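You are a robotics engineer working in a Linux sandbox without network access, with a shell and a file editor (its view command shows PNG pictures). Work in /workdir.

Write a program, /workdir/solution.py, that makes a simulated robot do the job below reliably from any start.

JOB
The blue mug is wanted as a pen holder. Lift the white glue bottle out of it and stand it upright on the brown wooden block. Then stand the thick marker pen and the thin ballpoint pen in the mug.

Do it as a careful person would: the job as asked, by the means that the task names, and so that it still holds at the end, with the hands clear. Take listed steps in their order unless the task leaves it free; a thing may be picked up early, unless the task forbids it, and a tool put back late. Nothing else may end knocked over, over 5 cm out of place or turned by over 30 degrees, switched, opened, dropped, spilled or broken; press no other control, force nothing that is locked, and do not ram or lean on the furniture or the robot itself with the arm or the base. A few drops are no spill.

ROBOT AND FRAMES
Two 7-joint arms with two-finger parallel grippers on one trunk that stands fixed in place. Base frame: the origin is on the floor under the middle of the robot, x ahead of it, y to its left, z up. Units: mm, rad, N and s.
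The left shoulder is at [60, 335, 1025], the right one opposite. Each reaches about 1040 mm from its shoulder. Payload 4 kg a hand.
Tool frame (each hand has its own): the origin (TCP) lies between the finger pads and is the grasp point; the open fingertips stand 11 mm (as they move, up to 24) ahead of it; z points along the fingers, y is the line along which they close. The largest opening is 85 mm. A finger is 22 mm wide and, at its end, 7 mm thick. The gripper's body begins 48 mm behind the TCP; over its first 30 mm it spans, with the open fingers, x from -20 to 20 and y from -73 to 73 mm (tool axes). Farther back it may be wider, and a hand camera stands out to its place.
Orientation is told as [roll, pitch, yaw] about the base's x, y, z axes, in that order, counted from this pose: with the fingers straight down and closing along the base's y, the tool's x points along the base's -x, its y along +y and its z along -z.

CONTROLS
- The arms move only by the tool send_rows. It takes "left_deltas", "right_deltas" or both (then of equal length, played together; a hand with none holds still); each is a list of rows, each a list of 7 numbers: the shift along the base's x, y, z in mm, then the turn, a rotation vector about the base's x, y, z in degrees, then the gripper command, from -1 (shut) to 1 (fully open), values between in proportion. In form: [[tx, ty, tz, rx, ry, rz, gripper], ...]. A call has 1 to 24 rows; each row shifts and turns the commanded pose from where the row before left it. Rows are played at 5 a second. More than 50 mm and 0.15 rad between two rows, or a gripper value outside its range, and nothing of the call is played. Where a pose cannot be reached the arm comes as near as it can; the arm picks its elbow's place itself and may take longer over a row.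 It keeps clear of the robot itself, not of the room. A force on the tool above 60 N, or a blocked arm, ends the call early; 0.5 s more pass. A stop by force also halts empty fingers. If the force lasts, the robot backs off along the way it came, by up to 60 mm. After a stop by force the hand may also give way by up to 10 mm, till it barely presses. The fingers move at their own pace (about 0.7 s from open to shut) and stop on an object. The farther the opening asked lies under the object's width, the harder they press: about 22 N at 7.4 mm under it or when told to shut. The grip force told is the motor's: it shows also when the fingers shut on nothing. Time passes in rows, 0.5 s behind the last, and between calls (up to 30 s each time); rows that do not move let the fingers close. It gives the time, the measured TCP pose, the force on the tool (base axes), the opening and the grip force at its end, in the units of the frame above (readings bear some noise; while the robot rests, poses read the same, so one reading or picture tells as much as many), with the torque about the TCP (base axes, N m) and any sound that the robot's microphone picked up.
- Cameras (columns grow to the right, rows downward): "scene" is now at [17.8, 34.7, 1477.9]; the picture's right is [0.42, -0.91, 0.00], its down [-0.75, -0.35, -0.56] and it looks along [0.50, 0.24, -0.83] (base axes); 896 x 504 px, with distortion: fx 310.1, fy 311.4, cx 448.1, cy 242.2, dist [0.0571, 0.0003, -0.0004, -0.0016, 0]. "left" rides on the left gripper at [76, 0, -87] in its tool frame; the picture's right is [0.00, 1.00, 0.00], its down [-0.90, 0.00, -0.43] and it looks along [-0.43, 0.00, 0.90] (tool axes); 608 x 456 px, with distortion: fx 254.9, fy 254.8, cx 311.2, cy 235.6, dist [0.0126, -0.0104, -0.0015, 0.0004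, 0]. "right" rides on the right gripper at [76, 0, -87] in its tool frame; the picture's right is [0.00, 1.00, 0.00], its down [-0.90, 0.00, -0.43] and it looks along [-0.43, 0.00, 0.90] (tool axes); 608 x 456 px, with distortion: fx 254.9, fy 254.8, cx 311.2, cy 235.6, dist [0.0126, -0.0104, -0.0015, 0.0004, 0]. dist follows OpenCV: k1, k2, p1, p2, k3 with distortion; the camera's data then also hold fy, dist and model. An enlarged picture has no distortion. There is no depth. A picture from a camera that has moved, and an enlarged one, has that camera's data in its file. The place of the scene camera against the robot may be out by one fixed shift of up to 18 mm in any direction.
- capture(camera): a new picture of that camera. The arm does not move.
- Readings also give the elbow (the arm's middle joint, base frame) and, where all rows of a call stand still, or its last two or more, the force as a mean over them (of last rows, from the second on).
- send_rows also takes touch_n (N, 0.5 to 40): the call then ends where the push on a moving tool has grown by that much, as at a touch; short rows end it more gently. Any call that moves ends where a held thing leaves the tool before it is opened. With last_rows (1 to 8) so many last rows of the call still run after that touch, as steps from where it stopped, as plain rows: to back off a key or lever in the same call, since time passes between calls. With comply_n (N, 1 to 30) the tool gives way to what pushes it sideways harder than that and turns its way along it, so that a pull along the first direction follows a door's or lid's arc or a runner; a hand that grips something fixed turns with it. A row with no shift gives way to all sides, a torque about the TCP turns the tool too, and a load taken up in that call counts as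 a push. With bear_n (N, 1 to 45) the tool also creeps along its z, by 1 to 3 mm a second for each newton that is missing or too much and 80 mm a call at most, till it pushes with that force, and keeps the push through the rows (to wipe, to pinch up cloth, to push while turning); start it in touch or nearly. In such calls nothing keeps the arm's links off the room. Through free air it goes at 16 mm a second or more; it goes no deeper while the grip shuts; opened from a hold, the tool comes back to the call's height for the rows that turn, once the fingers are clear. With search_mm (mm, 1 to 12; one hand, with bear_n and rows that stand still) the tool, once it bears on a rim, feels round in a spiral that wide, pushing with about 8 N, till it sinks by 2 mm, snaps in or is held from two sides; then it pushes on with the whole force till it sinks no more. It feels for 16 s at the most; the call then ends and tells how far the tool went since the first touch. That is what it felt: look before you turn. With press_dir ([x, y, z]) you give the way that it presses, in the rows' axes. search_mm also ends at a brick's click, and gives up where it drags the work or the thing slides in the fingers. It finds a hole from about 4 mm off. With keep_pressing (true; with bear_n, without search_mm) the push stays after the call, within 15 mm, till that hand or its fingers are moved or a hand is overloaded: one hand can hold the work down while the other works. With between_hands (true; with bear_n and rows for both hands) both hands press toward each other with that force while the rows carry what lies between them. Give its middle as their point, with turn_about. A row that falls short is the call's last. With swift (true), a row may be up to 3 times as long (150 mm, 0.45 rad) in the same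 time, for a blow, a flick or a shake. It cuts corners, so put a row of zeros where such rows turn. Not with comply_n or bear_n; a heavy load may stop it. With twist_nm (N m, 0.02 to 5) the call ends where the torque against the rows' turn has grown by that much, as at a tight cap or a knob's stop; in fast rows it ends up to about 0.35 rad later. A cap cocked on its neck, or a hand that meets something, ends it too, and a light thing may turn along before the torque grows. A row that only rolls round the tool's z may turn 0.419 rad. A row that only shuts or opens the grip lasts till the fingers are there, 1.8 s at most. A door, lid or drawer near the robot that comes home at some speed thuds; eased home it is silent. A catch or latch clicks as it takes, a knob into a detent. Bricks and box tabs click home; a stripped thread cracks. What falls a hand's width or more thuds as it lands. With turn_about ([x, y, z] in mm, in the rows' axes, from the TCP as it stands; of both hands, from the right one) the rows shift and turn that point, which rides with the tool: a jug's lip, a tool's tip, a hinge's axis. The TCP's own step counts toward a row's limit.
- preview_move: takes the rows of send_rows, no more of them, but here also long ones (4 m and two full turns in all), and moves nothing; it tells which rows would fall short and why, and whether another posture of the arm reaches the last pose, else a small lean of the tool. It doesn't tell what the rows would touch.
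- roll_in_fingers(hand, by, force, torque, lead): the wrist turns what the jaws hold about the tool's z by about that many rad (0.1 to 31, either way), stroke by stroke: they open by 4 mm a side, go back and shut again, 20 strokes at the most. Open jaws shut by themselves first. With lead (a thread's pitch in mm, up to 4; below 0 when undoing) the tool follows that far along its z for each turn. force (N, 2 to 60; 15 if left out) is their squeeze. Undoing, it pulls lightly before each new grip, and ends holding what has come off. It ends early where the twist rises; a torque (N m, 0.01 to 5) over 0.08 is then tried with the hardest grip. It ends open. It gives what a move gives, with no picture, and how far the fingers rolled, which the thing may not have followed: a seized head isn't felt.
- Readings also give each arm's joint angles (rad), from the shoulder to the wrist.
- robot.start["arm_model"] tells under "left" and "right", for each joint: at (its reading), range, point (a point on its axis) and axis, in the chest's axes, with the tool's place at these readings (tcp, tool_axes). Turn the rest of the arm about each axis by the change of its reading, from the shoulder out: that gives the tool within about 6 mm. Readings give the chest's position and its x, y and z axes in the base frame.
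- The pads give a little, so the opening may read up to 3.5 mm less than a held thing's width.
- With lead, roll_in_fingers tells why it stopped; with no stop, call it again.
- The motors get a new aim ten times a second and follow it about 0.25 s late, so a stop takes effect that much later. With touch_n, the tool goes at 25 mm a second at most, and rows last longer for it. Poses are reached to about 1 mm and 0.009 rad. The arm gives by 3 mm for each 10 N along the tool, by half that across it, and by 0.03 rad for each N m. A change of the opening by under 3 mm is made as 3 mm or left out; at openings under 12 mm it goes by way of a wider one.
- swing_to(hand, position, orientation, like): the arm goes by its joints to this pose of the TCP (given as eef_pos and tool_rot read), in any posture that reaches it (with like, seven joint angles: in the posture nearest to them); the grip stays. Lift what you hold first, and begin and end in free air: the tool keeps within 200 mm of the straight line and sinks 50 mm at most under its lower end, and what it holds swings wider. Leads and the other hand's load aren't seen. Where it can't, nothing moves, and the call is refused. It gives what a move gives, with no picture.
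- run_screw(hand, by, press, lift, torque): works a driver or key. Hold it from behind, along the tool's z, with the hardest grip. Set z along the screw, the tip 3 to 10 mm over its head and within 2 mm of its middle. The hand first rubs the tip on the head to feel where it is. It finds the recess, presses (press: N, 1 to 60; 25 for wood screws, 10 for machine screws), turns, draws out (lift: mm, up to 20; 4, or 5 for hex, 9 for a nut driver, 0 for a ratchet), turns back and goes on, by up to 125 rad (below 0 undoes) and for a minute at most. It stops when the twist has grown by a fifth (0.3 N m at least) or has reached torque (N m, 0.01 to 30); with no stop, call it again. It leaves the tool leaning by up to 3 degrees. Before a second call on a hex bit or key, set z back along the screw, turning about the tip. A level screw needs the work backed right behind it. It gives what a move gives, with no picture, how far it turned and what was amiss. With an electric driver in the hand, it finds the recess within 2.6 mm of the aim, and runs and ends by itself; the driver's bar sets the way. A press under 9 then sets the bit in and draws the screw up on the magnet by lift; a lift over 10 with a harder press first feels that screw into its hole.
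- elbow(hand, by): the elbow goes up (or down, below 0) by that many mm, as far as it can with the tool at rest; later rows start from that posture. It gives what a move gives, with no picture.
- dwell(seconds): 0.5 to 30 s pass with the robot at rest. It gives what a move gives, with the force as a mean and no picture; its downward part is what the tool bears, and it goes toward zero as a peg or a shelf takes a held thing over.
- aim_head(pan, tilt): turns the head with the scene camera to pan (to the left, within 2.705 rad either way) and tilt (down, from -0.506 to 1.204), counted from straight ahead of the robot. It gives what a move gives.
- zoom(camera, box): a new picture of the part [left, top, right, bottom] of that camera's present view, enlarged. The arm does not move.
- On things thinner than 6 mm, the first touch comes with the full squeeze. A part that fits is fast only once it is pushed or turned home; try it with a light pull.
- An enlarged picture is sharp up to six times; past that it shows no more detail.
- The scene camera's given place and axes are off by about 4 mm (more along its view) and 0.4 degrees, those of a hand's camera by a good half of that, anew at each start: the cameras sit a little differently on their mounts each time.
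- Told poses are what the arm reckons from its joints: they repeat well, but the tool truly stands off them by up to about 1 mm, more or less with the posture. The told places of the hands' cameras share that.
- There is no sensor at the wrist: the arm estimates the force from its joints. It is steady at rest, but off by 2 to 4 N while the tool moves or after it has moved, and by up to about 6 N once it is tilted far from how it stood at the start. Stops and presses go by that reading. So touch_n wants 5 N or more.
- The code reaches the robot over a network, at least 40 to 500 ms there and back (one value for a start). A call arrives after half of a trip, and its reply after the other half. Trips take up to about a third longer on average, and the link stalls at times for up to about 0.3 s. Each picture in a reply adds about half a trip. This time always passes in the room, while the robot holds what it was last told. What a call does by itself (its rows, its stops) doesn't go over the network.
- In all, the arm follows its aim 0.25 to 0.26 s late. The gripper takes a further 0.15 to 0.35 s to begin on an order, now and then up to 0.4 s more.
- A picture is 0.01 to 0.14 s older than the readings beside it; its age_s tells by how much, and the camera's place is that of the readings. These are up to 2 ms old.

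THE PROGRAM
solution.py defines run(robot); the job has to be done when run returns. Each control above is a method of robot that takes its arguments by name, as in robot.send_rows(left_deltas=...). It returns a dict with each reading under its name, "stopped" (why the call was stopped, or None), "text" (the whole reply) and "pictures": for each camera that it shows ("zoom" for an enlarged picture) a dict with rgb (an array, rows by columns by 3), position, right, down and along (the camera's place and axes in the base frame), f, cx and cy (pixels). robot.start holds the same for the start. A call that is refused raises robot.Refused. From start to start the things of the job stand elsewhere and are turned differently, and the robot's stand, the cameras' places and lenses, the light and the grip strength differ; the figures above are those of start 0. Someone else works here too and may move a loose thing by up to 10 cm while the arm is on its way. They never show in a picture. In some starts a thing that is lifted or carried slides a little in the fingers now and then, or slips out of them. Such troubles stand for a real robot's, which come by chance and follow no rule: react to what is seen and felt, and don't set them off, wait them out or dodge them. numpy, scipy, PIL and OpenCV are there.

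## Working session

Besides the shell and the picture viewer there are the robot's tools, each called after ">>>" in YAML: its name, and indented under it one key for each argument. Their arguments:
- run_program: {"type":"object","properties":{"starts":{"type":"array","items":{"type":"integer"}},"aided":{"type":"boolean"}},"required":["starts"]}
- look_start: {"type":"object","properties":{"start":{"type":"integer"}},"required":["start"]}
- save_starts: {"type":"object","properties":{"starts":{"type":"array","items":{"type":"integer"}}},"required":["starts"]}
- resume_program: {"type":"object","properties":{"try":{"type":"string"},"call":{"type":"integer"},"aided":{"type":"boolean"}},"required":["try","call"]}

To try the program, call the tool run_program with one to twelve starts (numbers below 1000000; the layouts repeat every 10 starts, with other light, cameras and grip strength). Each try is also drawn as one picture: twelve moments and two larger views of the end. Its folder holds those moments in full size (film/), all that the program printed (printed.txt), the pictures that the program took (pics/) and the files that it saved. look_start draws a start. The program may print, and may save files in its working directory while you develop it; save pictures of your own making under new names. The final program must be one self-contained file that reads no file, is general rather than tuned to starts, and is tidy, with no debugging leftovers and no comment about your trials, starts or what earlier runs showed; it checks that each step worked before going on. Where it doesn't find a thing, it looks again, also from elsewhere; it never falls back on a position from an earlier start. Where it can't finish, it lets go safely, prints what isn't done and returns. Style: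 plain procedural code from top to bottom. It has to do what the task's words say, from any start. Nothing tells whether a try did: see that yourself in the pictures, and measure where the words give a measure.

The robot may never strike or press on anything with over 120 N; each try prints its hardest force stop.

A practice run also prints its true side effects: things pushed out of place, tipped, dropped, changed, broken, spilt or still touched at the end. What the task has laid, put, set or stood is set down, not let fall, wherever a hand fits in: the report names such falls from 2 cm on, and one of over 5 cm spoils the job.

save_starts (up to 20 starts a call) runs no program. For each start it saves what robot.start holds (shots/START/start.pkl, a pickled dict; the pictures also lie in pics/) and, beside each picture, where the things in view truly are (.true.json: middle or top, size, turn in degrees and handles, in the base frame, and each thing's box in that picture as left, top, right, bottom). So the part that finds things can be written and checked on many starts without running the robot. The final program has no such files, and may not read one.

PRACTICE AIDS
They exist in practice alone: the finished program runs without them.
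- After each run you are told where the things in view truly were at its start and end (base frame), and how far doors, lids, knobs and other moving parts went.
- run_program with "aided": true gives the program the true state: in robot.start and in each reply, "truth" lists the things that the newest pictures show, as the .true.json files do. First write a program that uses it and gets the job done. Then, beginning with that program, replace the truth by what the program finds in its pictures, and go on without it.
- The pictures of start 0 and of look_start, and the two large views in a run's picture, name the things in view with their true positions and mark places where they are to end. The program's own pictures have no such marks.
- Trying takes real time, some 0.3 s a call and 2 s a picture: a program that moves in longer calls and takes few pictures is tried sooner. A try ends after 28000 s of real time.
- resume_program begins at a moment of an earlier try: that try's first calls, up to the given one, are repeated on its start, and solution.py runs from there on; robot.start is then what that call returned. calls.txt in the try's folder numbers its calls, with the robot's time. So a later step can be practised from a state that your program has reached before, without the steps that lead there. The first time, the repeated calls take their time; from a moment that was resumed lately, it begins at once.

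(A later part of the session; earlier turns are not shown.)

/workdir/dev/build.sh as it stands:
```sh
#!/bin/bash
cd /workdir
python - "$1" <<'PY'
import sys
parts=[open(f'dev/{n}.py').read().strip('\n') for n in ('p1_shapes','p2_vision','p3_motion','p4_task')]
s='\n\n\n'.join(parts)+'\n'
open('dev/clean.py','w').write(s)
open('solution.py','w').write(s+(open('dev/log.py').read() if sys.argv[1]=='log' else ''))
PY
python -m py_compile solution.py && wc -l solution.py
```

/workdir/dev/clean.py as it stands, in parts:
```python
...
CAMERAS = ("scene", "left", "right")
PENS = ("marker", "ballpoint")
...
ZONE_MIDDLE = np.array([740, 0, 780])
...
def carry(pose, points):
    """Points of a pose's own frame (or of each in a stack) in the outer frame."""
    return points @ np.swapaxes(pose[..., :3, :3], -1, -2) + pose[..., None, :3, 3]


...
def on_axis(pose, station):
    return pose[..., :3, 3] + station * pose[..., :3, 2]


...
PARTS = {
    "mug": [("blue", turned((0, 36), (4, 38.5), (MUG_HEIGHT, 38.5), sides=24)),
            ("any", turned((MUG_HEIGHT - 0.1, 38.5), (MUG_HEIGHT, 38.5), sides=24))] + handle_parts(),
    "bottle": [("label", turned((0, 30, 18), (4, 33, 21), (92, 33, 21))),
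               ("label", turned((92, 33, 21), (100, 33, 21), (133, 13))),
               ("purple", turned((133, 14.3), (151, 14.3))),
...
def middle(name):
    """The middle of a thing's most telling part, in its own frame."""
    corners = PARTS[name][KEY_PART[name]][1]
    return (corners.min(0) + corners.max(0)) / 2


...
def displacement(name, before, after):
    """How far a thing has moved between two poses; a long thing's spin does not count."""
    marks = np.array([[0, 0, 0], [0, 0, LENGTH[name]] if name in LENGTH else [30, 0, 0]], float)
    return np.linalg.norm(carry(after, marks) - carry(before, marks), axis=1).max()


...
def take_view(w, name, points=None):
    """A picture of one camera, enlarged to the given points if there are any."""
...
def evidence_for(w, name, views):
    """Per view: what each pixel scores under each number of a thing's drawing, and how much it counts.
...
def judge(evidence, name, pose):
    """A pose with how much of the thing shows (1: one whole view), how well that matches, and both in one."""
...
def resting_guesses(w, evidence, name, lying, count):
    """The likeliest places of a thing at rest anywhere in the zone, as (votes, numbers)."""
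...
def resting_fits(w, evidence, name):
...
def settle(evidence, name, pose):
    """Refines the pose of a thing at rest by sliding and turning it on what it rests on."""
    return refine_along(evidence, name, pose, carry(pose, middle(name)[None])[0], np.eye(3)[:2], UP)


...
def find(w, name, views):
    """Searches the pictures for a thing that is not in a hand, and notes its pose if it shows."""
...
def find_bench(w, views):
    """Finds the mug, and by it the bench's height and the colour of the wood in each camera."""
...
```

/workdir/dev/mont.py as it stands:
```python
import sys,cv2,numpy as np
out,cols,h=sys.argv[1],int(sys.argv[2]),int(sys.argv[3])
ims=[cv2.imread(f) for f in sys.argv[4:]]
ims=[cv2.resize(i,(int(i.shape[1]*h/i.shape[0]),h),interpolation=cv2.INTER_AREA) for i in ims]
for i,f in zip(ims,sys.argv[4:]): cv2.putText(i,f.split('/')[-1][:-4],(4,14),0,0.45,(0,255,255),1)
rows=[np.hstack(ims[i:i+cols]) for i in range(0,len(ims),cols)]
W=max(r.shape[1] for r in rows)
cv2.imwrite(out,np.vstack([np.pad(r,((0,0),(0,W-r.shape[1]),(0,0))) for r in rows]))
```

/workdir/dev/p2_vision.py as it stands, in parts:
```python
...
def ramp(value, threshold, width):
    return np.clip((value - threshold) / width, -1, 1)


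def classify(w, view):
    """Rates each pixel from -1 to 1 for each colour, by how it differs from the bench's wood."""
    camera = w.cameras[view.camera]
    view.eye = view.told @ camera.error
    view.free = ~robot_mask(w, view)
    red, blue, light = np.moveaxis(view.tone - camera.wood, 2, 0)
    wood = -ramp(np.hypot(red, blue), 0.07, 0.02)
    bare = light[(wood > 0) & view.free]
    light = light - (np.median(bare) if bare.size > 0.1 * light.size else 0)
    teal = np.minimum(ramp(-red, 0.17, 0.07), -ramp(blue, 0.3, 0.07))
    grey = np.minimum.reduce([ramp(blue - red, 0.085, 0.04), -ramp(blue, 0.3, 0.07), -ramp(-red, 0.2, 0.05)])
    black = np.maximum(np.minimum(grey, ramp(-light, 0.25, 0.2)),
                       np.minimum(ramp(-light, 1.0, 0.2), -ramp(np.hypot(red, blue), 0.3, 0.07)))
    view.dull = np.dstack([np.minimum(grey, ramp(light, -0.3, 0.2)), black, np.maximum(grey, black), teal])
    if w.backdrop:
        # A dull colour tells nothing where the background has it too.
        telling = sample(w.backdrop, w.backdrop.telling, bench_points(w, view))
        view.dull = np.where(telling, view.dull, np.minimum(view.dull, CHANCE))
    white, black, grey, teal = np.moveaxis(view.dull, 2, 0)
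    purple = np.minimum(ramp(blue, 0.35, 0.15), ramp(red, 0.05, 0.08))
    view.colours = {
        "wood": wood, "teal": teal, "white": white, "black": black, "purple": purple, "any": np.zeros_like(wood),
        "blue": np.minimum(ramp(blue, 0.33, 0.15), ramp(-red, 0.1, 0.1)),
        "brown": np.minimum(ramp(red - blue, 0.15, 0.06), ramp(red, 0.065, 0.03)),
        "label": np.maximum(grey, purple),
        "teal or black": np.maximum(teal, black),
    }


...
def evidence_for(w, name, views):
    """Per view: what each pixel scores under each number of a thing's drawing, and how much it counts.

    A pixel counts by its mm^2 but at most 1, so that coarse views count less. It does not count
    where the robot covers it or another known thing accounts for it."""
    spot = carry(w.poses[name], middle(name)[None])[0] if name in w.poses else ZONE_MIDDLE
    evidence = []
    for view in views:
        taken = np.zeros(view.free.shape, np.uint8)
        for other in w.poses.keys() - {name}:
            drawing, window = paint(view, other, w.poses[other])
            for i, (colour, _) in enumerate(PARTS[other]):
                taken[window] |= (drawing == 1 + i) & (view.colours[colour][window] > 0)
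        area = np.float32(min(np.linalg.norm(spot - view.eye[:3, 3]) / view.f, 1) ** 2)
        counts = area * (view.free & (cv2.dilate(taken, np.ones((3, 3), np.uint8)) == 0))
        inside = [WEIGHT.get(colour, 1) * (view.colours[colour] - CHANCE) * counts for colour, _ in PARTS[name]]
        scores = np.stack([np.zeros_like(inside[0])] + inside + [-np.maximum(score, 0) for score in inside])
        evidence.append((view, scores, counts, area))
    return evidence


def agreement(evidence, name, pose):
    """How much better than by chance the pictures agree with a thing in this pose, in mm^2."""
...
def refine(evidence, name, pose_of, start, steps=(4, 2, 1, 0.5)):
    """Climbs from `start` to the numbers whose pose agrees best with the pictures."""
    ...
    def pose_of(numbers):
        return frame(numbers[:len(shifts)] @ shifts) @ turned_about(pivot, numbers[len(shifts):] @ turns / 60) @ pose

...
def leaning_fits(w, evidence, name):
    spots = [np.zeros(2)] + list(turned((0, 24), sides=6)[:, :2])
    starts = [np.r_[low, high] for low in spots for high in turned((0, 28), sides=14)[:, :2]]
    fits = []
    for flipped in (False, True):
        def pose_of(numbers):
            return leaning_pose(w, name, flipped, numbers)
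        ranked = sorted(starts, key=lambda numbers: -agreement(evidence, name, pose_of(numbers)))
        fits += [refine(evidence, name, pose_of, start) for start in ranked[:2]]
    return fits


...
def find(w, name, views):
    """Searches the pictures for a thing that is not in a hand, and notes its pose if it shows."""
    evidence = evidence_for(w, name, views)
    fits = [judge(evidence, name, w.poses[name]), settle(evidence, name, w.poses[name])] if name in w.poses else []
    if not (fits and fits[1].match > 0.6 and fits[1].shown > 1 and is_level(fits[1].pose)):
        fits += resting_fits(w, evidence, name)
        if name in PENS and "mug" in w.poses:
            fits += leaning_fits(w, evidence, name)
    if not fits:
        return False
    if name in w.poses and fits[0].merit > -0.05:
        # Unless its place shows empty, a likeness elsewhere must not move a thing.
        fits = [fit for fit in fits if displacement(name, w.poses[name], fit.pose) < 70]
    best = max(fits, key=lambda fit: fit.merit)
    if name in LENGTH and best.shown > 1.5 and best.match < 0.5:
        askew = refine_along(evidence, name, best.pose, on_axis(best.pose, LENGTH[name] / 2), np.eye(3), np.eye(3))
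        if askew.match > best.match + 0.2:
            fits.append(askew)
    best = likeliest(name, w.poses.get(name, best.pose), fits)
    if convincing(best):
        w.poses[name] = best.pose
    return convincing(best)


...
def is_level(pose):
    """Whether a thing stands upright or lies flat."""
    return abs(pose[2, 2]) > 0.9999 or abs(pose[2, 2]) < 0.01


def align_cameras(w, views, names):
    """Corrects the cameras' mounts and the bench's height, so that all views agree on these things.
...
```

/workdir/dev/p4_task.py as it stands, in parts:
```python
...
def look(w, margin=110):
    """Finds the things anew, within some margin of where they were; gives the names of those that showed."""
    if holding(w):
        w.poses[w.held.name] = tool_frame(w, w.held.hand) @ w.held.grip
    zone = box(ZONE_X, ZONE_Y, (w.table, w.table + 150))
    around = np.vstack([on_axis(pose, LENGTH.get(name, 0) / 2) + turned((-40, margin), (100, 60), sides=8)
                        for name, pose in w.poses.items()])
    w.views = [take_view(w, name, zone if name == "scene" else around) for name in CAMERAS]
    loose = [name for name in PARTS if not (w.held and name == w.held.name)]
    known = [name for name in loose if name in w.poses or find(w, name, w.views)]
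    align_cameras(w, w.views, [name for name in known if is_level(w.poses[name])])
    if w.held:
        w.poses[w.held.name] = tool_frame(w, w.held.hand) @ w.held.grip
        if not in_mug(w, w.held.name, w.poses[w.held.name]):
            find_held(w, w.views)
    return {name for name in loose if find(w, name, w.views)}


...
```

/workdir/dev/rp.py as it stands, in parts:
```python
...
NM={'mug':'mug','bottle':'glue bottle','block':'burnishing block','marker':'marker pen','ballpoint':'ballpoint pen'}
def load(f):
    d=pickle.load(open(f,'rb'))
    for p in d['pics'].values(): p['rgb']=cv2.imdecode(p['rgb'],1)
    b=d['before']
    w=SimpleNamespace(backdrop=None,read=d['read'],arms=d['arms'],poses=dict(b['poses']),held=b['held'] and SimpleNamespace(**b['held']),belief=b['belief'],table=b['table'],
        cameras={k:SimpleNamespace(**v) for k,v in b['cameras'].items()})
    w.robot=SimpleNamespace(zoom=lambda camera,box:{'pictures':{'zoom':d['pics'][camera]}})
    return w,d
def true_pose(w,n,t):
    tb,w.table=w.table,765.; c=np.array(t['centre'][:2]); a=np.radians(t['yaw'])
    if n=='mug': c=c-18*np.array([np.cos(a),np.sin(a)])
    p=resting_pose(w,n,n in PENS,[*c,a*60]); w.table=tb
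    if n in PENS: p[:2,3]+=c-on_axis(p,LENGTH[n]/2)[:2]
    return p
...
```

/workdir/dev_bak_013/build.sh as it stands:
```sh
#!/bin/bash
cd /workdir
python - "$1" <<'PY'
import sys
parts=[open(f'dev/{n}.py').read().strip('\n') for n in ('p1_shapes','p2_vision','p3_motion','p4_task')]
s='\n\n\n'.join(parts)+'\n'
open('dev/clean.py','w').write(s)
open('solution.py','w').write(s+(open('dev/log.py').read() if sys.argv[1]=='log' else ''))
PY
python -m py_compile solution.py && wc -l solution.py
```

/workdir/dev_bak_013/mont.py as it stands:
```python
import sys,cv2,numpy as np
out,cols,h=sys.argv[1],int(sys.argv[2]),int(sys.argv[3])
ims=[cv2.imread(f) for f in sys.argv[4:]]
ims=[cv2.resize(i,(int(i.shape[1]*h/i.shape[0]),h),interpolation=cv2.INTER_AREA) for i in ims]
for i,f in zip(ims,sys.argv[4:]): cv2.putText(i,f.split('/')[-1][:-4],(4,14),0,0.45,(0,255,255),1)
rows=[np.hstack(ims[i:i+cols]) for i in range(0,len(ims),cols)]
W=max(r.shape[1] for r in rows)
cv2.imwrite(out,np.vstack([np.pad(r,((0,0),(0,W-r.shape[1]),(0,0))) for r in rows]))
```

View /workdir/my/m.jpg

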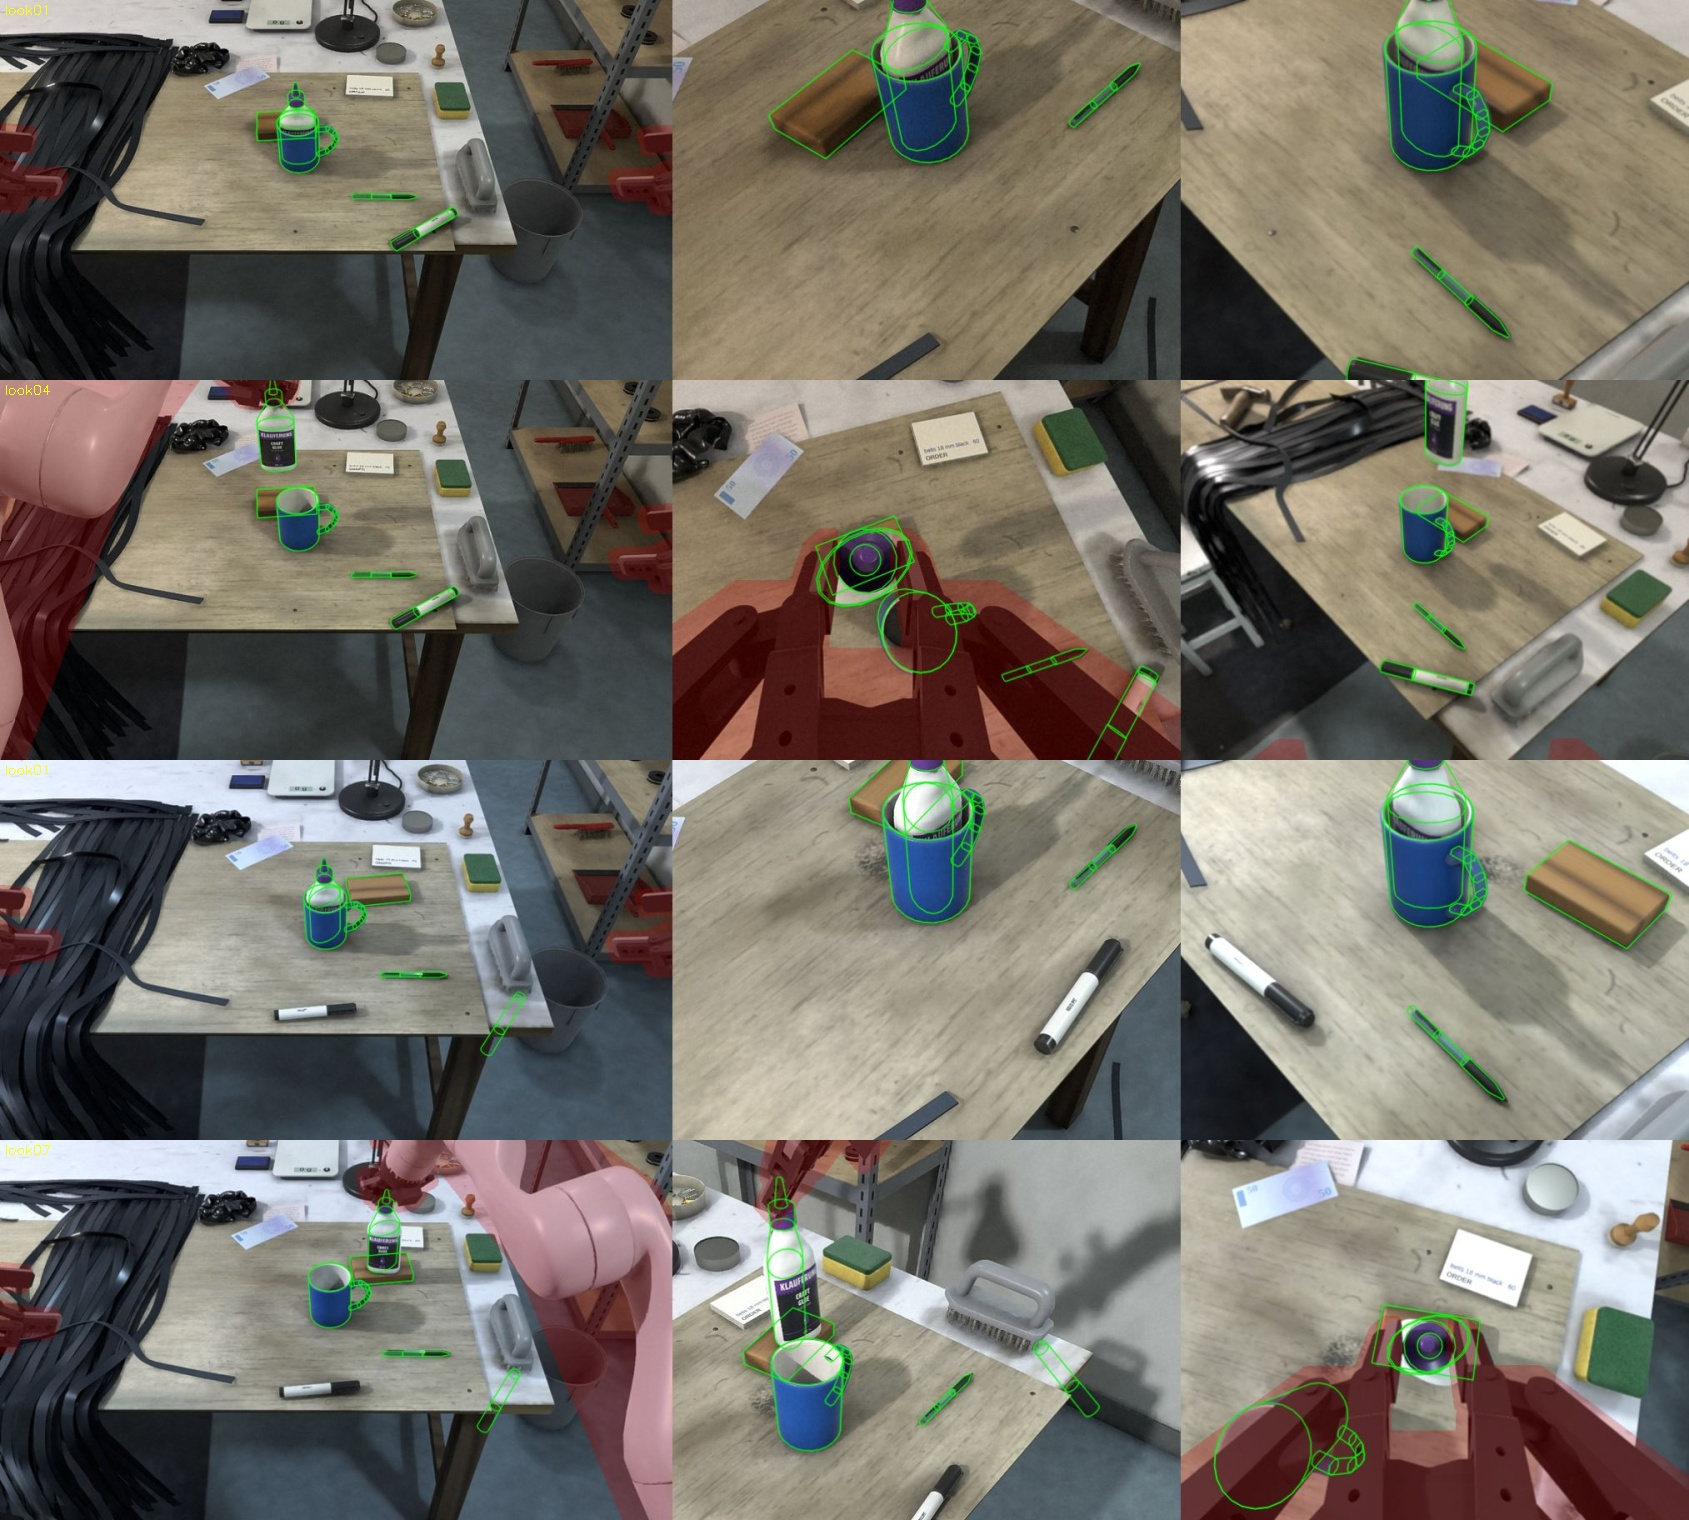

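```bash
cd /workdir; cat > dev/t1.py <<'PY'
exec(open('dev/rp.py').read())
run=sys.argv[1]
w,d=load(f'runs/{run}/look00.pkl'); V0=[take_view(w,c) for c in CAMERAS]; print(find_bench(w,V0),w.table,{k:c.wood*100 for k,c in w.cameras.items()})
v,d=load(f'runs/{run}/look01.pkl'); w.read,w.robot=v.read,v.robot
w.views=[take_view(w,c) for c in CAMERAS]
for n in ('bottle','block'): find(w,n,w.views)
ev=evidence_for(w,'marker',w.views)
t=true_pose(w,'marker',d['truth'][NM['marker']])
f=settle(ev,'marker',t); print('true',f.merit,f.match,f.shown,[round(judge([e],'marker',f.pose).match,2) for e in ev])
print(resting_guesses(w,ev,'marker',True,8))
for f in resting_fits(w,ev,'marker'): print(on_axis(f.pose,67),round(f.merit,2),round(f.match,2),round(f.shown,2))
ims=[]
for x in w.views:
    a=np.dstack([x.colours['teal'],x.colours['white'],x.colours['black']]).clip(0,1)*255
    im=np.vstack([d['pics'][x.camera]['rgb'][...,::-1],a.astype(np.uint8)]); ims.append(cv2.resize(im,(int(im.shape[1]*800/im.shape[0]),800)))
cv2.imwrite('my/a.png',np.hstack(ims))
PY
python dev/t1.py 014_start66
```

```text
True 768.6442526102625 {'scene': array([ -0.2,  -6.1, 500.4], dtype=float32), 'right': array([  1. ,  -8.1, 506.1], dtype=float32), 'left': array([  2.9, -10.7, 519.5], dtype=float32)}
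true 0.4926469642089812 0.498202570647292 2.485573030662971 [np.float64(0.71), np.float64(0.49), np.float64(0.38)]
[(np.float64(9.528457820415497), array([586. ,  54. , 293.2])), (np.float64(4.586288094520569), array([ 586. , -270. ,  157.1])), (np.float64(4.482819080352783), array([ 586., -336.,  356.])), (np.float64(3.886906862258911), array([ 586. , -288. ,  345.6])), (np.float64(3.755208969116211), array([ 586. , -336. ,  157.1])), (np.float64(3.559932053089142), array([ 742. , -330. ,  219.9])), (np.float64(3.5556986331939697), array([ 640., -342.,  199.])), (np.float64(3.5099421739578247), array([ 814. , -336. ,  345.6]))]
[587.   37.5 777.6] 0.27 0.41 2.5
[ 562.7 -270.6  777.6] 0.29 0.59 1.0
[ 601.8 -337.4  777.6] 0.25 0.55 1.0
```

View /workdir/my/a.png

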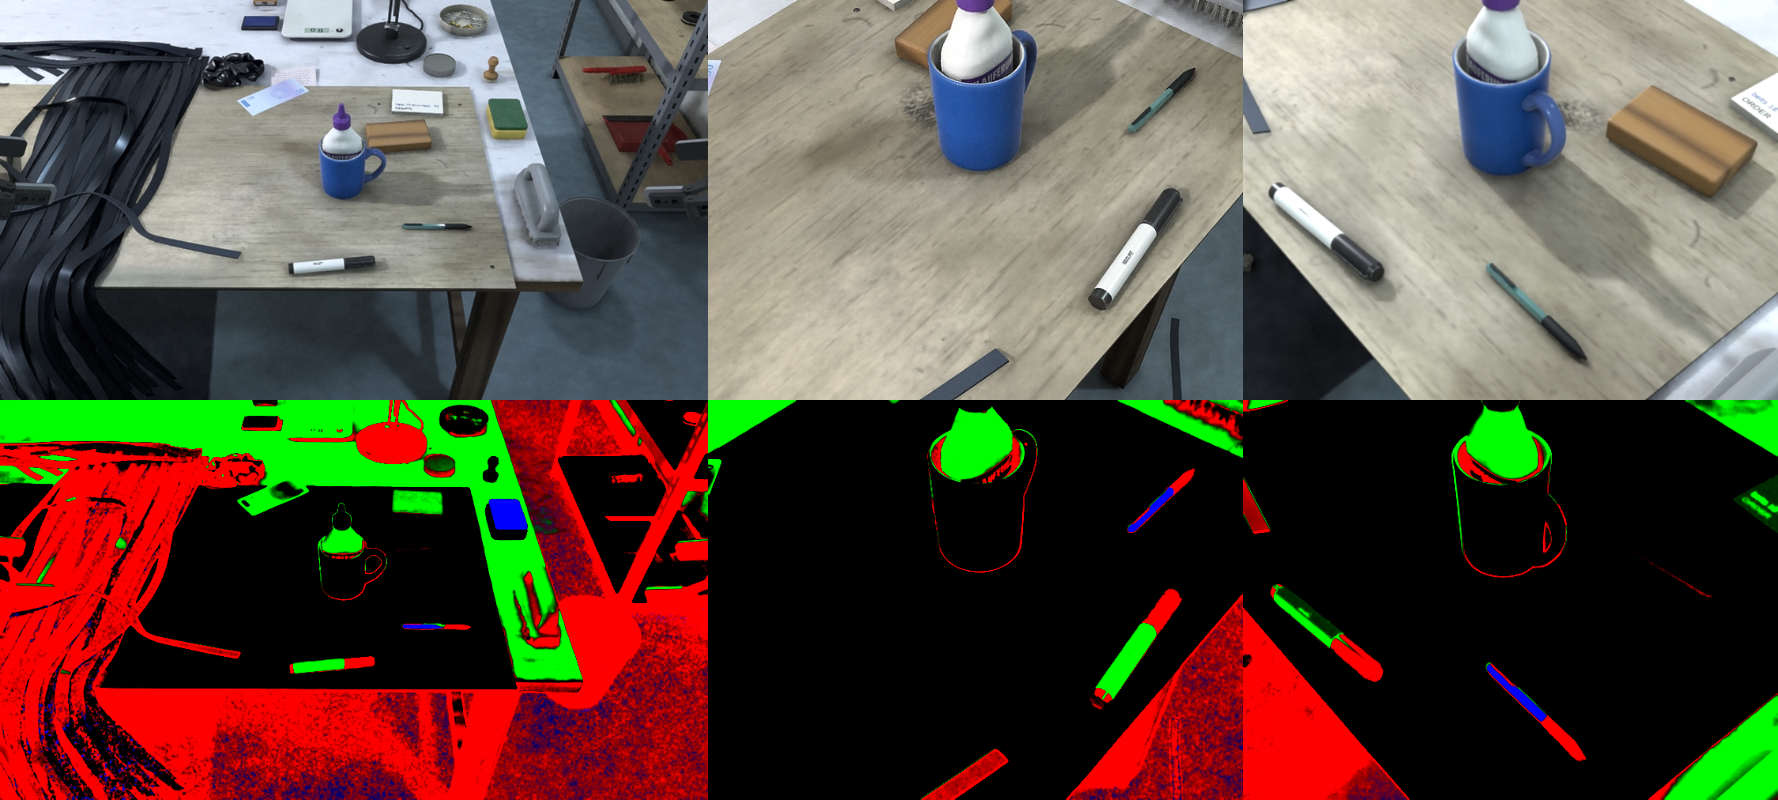

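```bash
cd /workdir; python - <<'PY'
def sub(f,a,b):
    s=open(f).read(); assert s.count(a)==1,(f,a,s.count(a)); open(f,'w').write(s.replace(a,b))
V,M,T='dev/p2_vision.py','dev/p3_motion.py','dev/p4_task.py'
sub(V,'''    grey = np.minimum.reduce([ramp(blue - red, 0.085, 0.04), -ramp(blue, 0.3, 0.07), -ramp(-red, 0.2, 0.05)])
''','''    paler = ramp(blue - red + 0.15 * np.clip(light, 0, 0.3), 0.085, 0.04)
    grey = np.minimum.reduce([paler, -ramp(blue, 0.3, 0.07), -ramp(-red, 0.2, 0.05)])
''')
sub(V,'''    where the robot covers it or another known thing accounts for it."""
    spot = carry(w.poses[name], middle(name)[None])[0] if name in w.poses else ZONE_MIDDLE
''','''    where the robot covers it, a tall thing hides a flat one, or another thing accounts for it."""
    spot = carry(w.poses[name], middle(name)[None])[0] if name in w.poses else ZONE_MIDDLE
    flat = name == "block" or name in w.poses and abs(w.poses[name][2, 2]) < 0.01
''')
sub(V,'''            for i, (colour, _) in enumerate(PARTS[other]):
                taken[window] |= (drawing == 1 + i) & (view.colours[colour][window] > 0)
''','''            hides = flat and other in ("mug", "bottle")
            for i, (colour, _) in enumerate(PARTS[other]):
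                taken[window] |= (drawing == 1 + i) & (hides or view.colours[colour][window] > 0)
''')
sub(V,'''    if name in w.poses and fits[0].merit > -0.05:
        # Unless its place shows empty, a likeness elsewhere must not move a thing.
        fits = [fit for fit in fits if displacement(name, w.poses[name], fit.pose) < 70]
''','''    if name in w.poses:
        # Only a strong likeness may move a thing far, or from a place that does not show empty.
        reach = 70 if fits[0].merit > -0.05 else 160
        fits = [fit for fit in fits if displacement(name, w.poses[name], fit.pose) < reach or fit.merit > 0.55]
''')
sub(V,'''        ranked = sorted(starts, key=lambda numbers: -agreement(evidence, name, pose_of(numbers)))
        fits += [refine(evidence, name, pose_of, start) for start in ranked[:2]]
''','''        rough = [judge(evidence, name, pose_of(start)) for start in starts]
        ranks = np.argsort([-fit.merit - fit.shown for fit in rough])  # a near miss before a hidden pose
        fits += [refine(evidence, name, pose_of, starts[i]) for i in ranks[:3]]
''')
sub(T,'''    known = [name for name in loose if name in w.poses or find(w, name, w.views)]
    align_cameras(w, w.views, [name for name in known if is_level(w.poses[name])])
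''','''    new = [name for name in loose if name not in w.poses and find(w, name, w.views)]
    align_cameras(w, w.views, [name for name in loose if name in w.poses and is_level(w.poses[name])])
    for name in set(new) & set(PENS):
        del w.poses[name]  # a thin thing is told from its likenesses better in aligned views
''')
PY
bash dev/build.sh log; (python dev/re2.py 014_start66 9; python dev/re2.py 014_start64 21 q) > my/o1.txt 2>&1 & (python dev/re2.py 014_start62 5; python dev/re2.py 014_start61 21 q) > my/o2.txt 2>&1; wait; cat my/o1.txt my/o2.txt
```

```text
1275 solution.py
014_start66 True 768.6
1 tb766.4 | mug m0.91 s2.3 d[4,2,1] | bot m0.82 s2.0 d[3,2,2] | blo m0.92 s1.6 d[2,3,1] | mar m0.74 s2.5 d[3,3,1] | bal m0.61 s2.6 d[2,3,2]
2 tb767.5 | mug m0.90 s1.5 d[2,0,2] | bot m0.76 s1.6 d[1,1,3] | blo m0.92 s1.5 d[1,1,2] | mar m0.82 s1.0 d[2,3,2] | bal m0.61 s0.7 d[1,2,3]
3 tb767.4 | mug m0.90 s1.5 d[2,0,2] | bot held m0.55 s0.8 d[1,2,10] | blo m0.84 s1.8 d[1,1,2] | mar m0.79 s1.0 d[2,3,2] | bal m0.57 s1.2 d[1,5,3]
4 tb767.4 | mug m0.90 s1.5 d[2,0,2] | bot held m0.49 s2.3 d[7,1,2] | blo m0.89 s0.8 d[1,2,2] | mar m0.70 s1.8 d[2,3,2] | bal m0.57 s1.9 d[1,3,3]
5 tb767.3 | mug m0.84 s1.6 d[2,0,2] | bot held m0.48 s2.2 d[7,1,1] | blo m0.89 s1.3 d[1,1,2] | mar m0.71 s1.0 d[2,3,2] | bal m0.59 s0.9 d[1,2,3]
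6 tb767.3 | mug m0.90 s1.5 d[3,0,2] | bot held m0.64 s1.1 d[7,1,0] | blo m0.81 s0.8 d[0,1,2] | mar m0.71 s1.8 d[2,3,2] | bal m0.60 s1.9 d[1,5,3]
7 tb767.3 | mug m0.90 s1.5 d[2,0,2] | bot held m0.68 s1.1 d[8,1,0] | blo m0.47 s0.6 d[2,2,2] | mar m0.73 s1.8 d[2,3,2] | bal m0.61 s1.9 d[1,2,3]
8 tb767.2 | mug m0.90 s1.5 d[3,0,2] | bot held m0.64 s1.1 d[7,1,0] | blo m0.78 s0.7 d[1,2,2] | mar m0.73 s1.8 d[2,3,2] | bal m0.60 s1.9 d[1,3,3]
9 tb767.2 | mug m0.90 s1.5 d[2,0,2] | bot held m0.68 s1.1 d[7,1,0] | blo m0.44 s0.6 d[1,2,2] | mar m0.72 s1.8 d[2,4,2] | bal m0.59 s1.9 d[1,5,3]
014_start64 True 767.3
3 bot held m0.61 s0.8 d[0,0,0] e90
4 bot held m0.60 s1.5 d[0,-1,0] e90
5 bot held m0.65 s1.0 d[-1,0,1] e90
6 bot held m0.67 s1.1 d[1,0,0] e90
10 mar held m0.62 s1.8 d[-2,-1,0] e0
11 mar held m0.53 s1.1 d[2,-2,-1] e-80
12 bot UNSEEN m0.70 s0.2 d[-3,0,0] | mar held m0.37 s0.7 d[1,-2,-1] e-80
16 bal held m0.44 s1.8 d[0,-1,1] e0
17 bal held m0.56 s1.0 d[-1,-1,0] e-87
18 bal held m0.27 s0.9 d[-1,0,-1] e-87
19 mar m0.73 s0.3 d[-16,-25,-5] | bal held m0.27 s0.3 d[0,0,0] e-87
014_start62 True 766.6
1 tb764.9 | mug m0.92 s2.2 d[-4,-2,0] | bot m0.82 s1.8 d[-5,-1,0] | blo m0.93 s1.5 d[-6,-1,0] | mar m0.77 s1.4 d[-5,-4,0] | bal m0.69 s2.6 d[-6,-1,0]
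2 tb764.1 | mug m0.89 s1.9 d[-3,-1,-1] | bot m0.72 s1.9 d[-3,-1,0] | blo m0.92 s1.3 d[-3,-1,-1] | mar m0.74 s0.9 d[-6,-3,-1] | bal m0.51 s0.9 d[-5,-1,0]
3 tb764.1 | mug m0.89 s1.9 d[-3,-1,-1] | bot held m0.65 s1.7 d[-3,1,0] | blo m0.91 s1.3 d[-2,-1,-1] | mar m0.75 s1.5 d[-6,-3,-1] | bal m0.51 s1.4 d[-5,-1,0]
4 tb764.1 | mug m0.83 s2.0 d[-3,-1,-1] | bot held m0.60 s1.7 d[-3,0,-1] | blo m0.87 s0.4 d[-4,0,-1] | mar m0.70 s1.1 d[-5,-3,-1] | bal m0.52 s1.1 d[-4,-1,0]
5 tb764.1 | mug m0.83 s1.5 d[-3,-2,-1] | bot held m0.61 s1.4 d[-3,0,-1] | blo m0.83 s0.5 d[-4,0,-1] | mar m0.70 s1.4 d[-6,-2,-1] | bal m0.34 s1.3 d[-5,-1,0]
014_start61 True 766.2
1 mug m0.79 s1.9 d[-17,23,0] 
2 mug m0.67 s1.5 d[-13,24,-3] 
3 mug m0.65 s1.6 d[-15,23,-3] | bot held m0.64 s2.1 d[1,-1,-13] e88
4 mug m0.87 s1.5 d[-13,10,-3] | bot held m0.56 s0.7 d[5,-4,-5] e84
5 mug m0.88 s1.5 d[-13,10,-3] | bot held m0.73 s0.7 d[4,-4,-6] e84
6 mug m0.88 s1.4 d[-13,10,-3] | bot held m0.78 s0.7 d[4,-4,-5] e86
7 mug m0.83 s1.9 d[-13,9,-3] 
8 mug m0.83 s2.2 d[-12,10,-2] 
9 mug m0.82 s1.5 d[-13,14,-2] 
10 mug m0.84 s1.8 d[-14,14,-2] | mar held m0.70 s1.1 d[1,-2,-1] e1
11 mug m0.88 s1.5 d[-12,9,-2] | mar held m0.62 s1.8 d[1,2,-2] e82
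12 mug m0.89 s1.4 d[-12,10,-2] | mar held m0.62 s0.8 d[1,2,-2] e82
13 mug m0.81 s2.3 d[-13,10,-2] 
14 mug m0.81 s1.4 d[-13,12,-1] 
15 mug m0.61 s0.3 d[-13,12,-1] 
16 mug m0.80 s0.5 d[-13,12,-1] | mar UNSEEN m0.17 s0.3 d[-1,2,0] | bal held m0.46 s1.6 d[0,6,-2] e-0
17 mug m0.88 s1.4 d[-14,9,0] | bal held m0.52 s1.6 d[0,0,1] e-86
18 mug m0.88 s1.4 d[-14,9,0] | bal held m0.58 s1.5 d[-2,0,-1] e-87
19 mug m0.88 s1.4 d[-14,9,0] | bal held m0.56 s1.1 d[-2,0,-1] e-87
20 mug m0.88 s1.3 d[-14,10,0] | bal held m0.59 s0.5 d[-1,-1,0] e-87
21 mug m0.82 s2.2 d[-14,9,0] 
```

```bash
cd /workdir; head -32 runs/014_start61/printed.txt | sed -e 's/, /,/g' -e 's/ F\[[^]]*\]//' | cut -c1-200; python dev/mont.py my/m.jpg 1 400 my/re01.jpg my/re03.jpg my/re04.jpg my/re06.jpg
```

```text
   t6 l n22 [480,342,1080,-50,0,55] w85.2 q[-0.3,0.2,0.4,2.0,-1.1,1.3,2.1]  
   t12 r n22 [480,-340,1080,50,0,55] w85.2 q[-0.3,0.2,0.4,2.0,-1.1,1.3,2.1]  
BENCH True 766.1607279622793
LOOK1 tb765.0 cpu2.2  | mug m0.79 s1.9 d[-18,23,0] | bot m0.79 s1.7 @[817,122,859] y11 e90 d[-3,2,0] | blo m0.93 s1.9 @[866,-77,765] y159 e90 d[0,2,0] | mar m0.68 s2.1 @[677,225,774] y-153 e0 d[0,-1,0
CLOSE_IN {'bottle'} None
  plan left cost1.47 goal[808,131,926,-46,0,50] ('left',-30,50)  cpu0.4
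   t20 l n14 [807,130,996,-46,0,50] w70.4 q[0.1,0.8,0.1,1.2,-1.1,0.7,1.4]  
LOOK2 tb762.9 cpu1.2  | mug m0.67 s1.5 d[-15,25,-2] | bot m0.69 s1.5 d[0,1,-2] | blo m0.90 s2.4 d[1,2,-2] | mar m0.63 s1.6 d[1,0,-2] | bal m0.53 s2.1 d[0,1,-2]
  plan left cost1.48 goal[811,130,924,-46,0,50] ('left',-30,50)  cpu0.1
   t23 l n1 [811,130,994,-46,0,50] w70.4 q[0.1,0.8,0.1,1.2,-1.1,0.7,1.4]  
   t26 l n15 [811,131,936,-45,0,50] w70.4 q[0.1,0.9,0.0,1.3,-1.1,0.6,1.6]  
   t30 l n12 [810,130,924,-46,0,50] w70.4 q[0.0,0.9,-0.0,1.3,-1.2,0.6,1.6]  
   t31 l n1 [810,130,924,-46,0,50] w29.1 q[0.0,0.9,-0.0,1.3,-1.2,0.6,1.6]  
   t35 l n15 [810,130,1037,-46,0,50] w29.1 q[0.1,0.8,0.1,1.1,-1.0,0.8,1.3]  
LOOK3 tb762.3 cpu1.3  | mug m0.65 s1.6 d[-16,24,-3] | bot held m0.54 s2.1 @[819,120,970] y1 e90 d[-1,0,-1] | blo m0.90 s2.4 d[1,3,-3] | mar m0.63 s1.7 d[0,-1,-3] | bal m0.56 s2.2 d[0,2,-2]
   grip foot [-109.6   -0.   109.3] top [24.5 -0.  -3.1] axis [ 43.9  -0.  -36.8]
CLOSE_IN {'block'} bottle
  plan left cost1.06 goal[857,-67,939,-42,0,50]  [-15.4   0.    0.    0.    0.    0. ] cpu0.2
   t40 l n11 [858,-67,1036,-42,0,50] w29.1 q[0.5,1.0,0.3,0.6,-0.8,0.8,0.7]  
LOOK4 tb762.3 cpu1.3  | mug m0.88 s1.5 @[822,121,762] y-149 e90 d[-14,9,-3] | bot held m0.51 s0.8 @[868,-76,970] y4 e90 d[1,0,-1] | blo m0.82 s1.6 d[1,3,-3] | mar m0.62 s1.7 d[1,0,-3] | bal m0.55 s1.2
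   grip foot [-109.6   -0.   109.3] top [24.5 -0.  -3.1] axis [ 43.9  -0.  -36.8]
  plan left cost0.36 goal[857,-67,939,-42,0,50]  [-15.4   0.    0.    0.    0.    0. ] cpu0.2
   t45 l n7 [856,-67,973,-42,0,50] w29.1 q[0.5,1.0,0.3,0.8,-0.9,0.6,0.9]  
LOOK5 tb762.4 cpu1.2  | mug m0.88 s1.5 d[-14,10,-3] | bot held m0.75 s0.7 @[868,-79,904] y4 e88 d[1,-2,-5] | blo m0.75 s1.3 d[2,2,-3] | mar m0.63 s1.7 d[1,0,-3] | bal m0.55 s1.3 d[0,3,-2]
   grip foot [-107.5    0.5  115.8] top [21.8  0.5 -2.1] axis [ 42.3   0.  -38.6]
  plan left cost0.53 goal[859,-68,942,-42,0,48]  [-15.4   0.    0.    0.    0.    0. ] cpu0.2
   t49 l n2 [859,-67,979,-42,0,48] w29.1 q[0.5,1.1,0.3,0.7,-0.8,0.7,0.8]  
   t51 l n7 [858,-67,951,-42,0,48] w29.1 q[0.5,1.1,0.3,0.7,-0.9,0.7,0.8]  
   t55 l n24 [858,-67,940,-42,0,48] w29.1 q[0.5,1.1,0.3,0.8,-0.9,0.6,0.8] STOP stopped in row 18 (left hand): the force on the tool changed by as much as  
LOOK6 tb762.3 cpu0.8  | mug m0.88 s1.4 d[-14,10,-3] | bot held m0.77 s0.7 @[868,-77,870] y4 e90 d[1,-2,-5] | blo m0.68 s1.2 d[2,3,-3] | mar m0.64 s1.5 d[2,0,-3] | bal m0.60 s1.5 d[0,3,-2]
   grip foot [-107.5    0.5  115.8] top [21.8  0.5 -2.1] axis [ 42.3   0.  -38.6]
   t58 l n1 [858,-67,940,-42,0,48] w54.9 q[0.5,1.1,0.3,0.8,-0.9,0.6,0.8]  
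```

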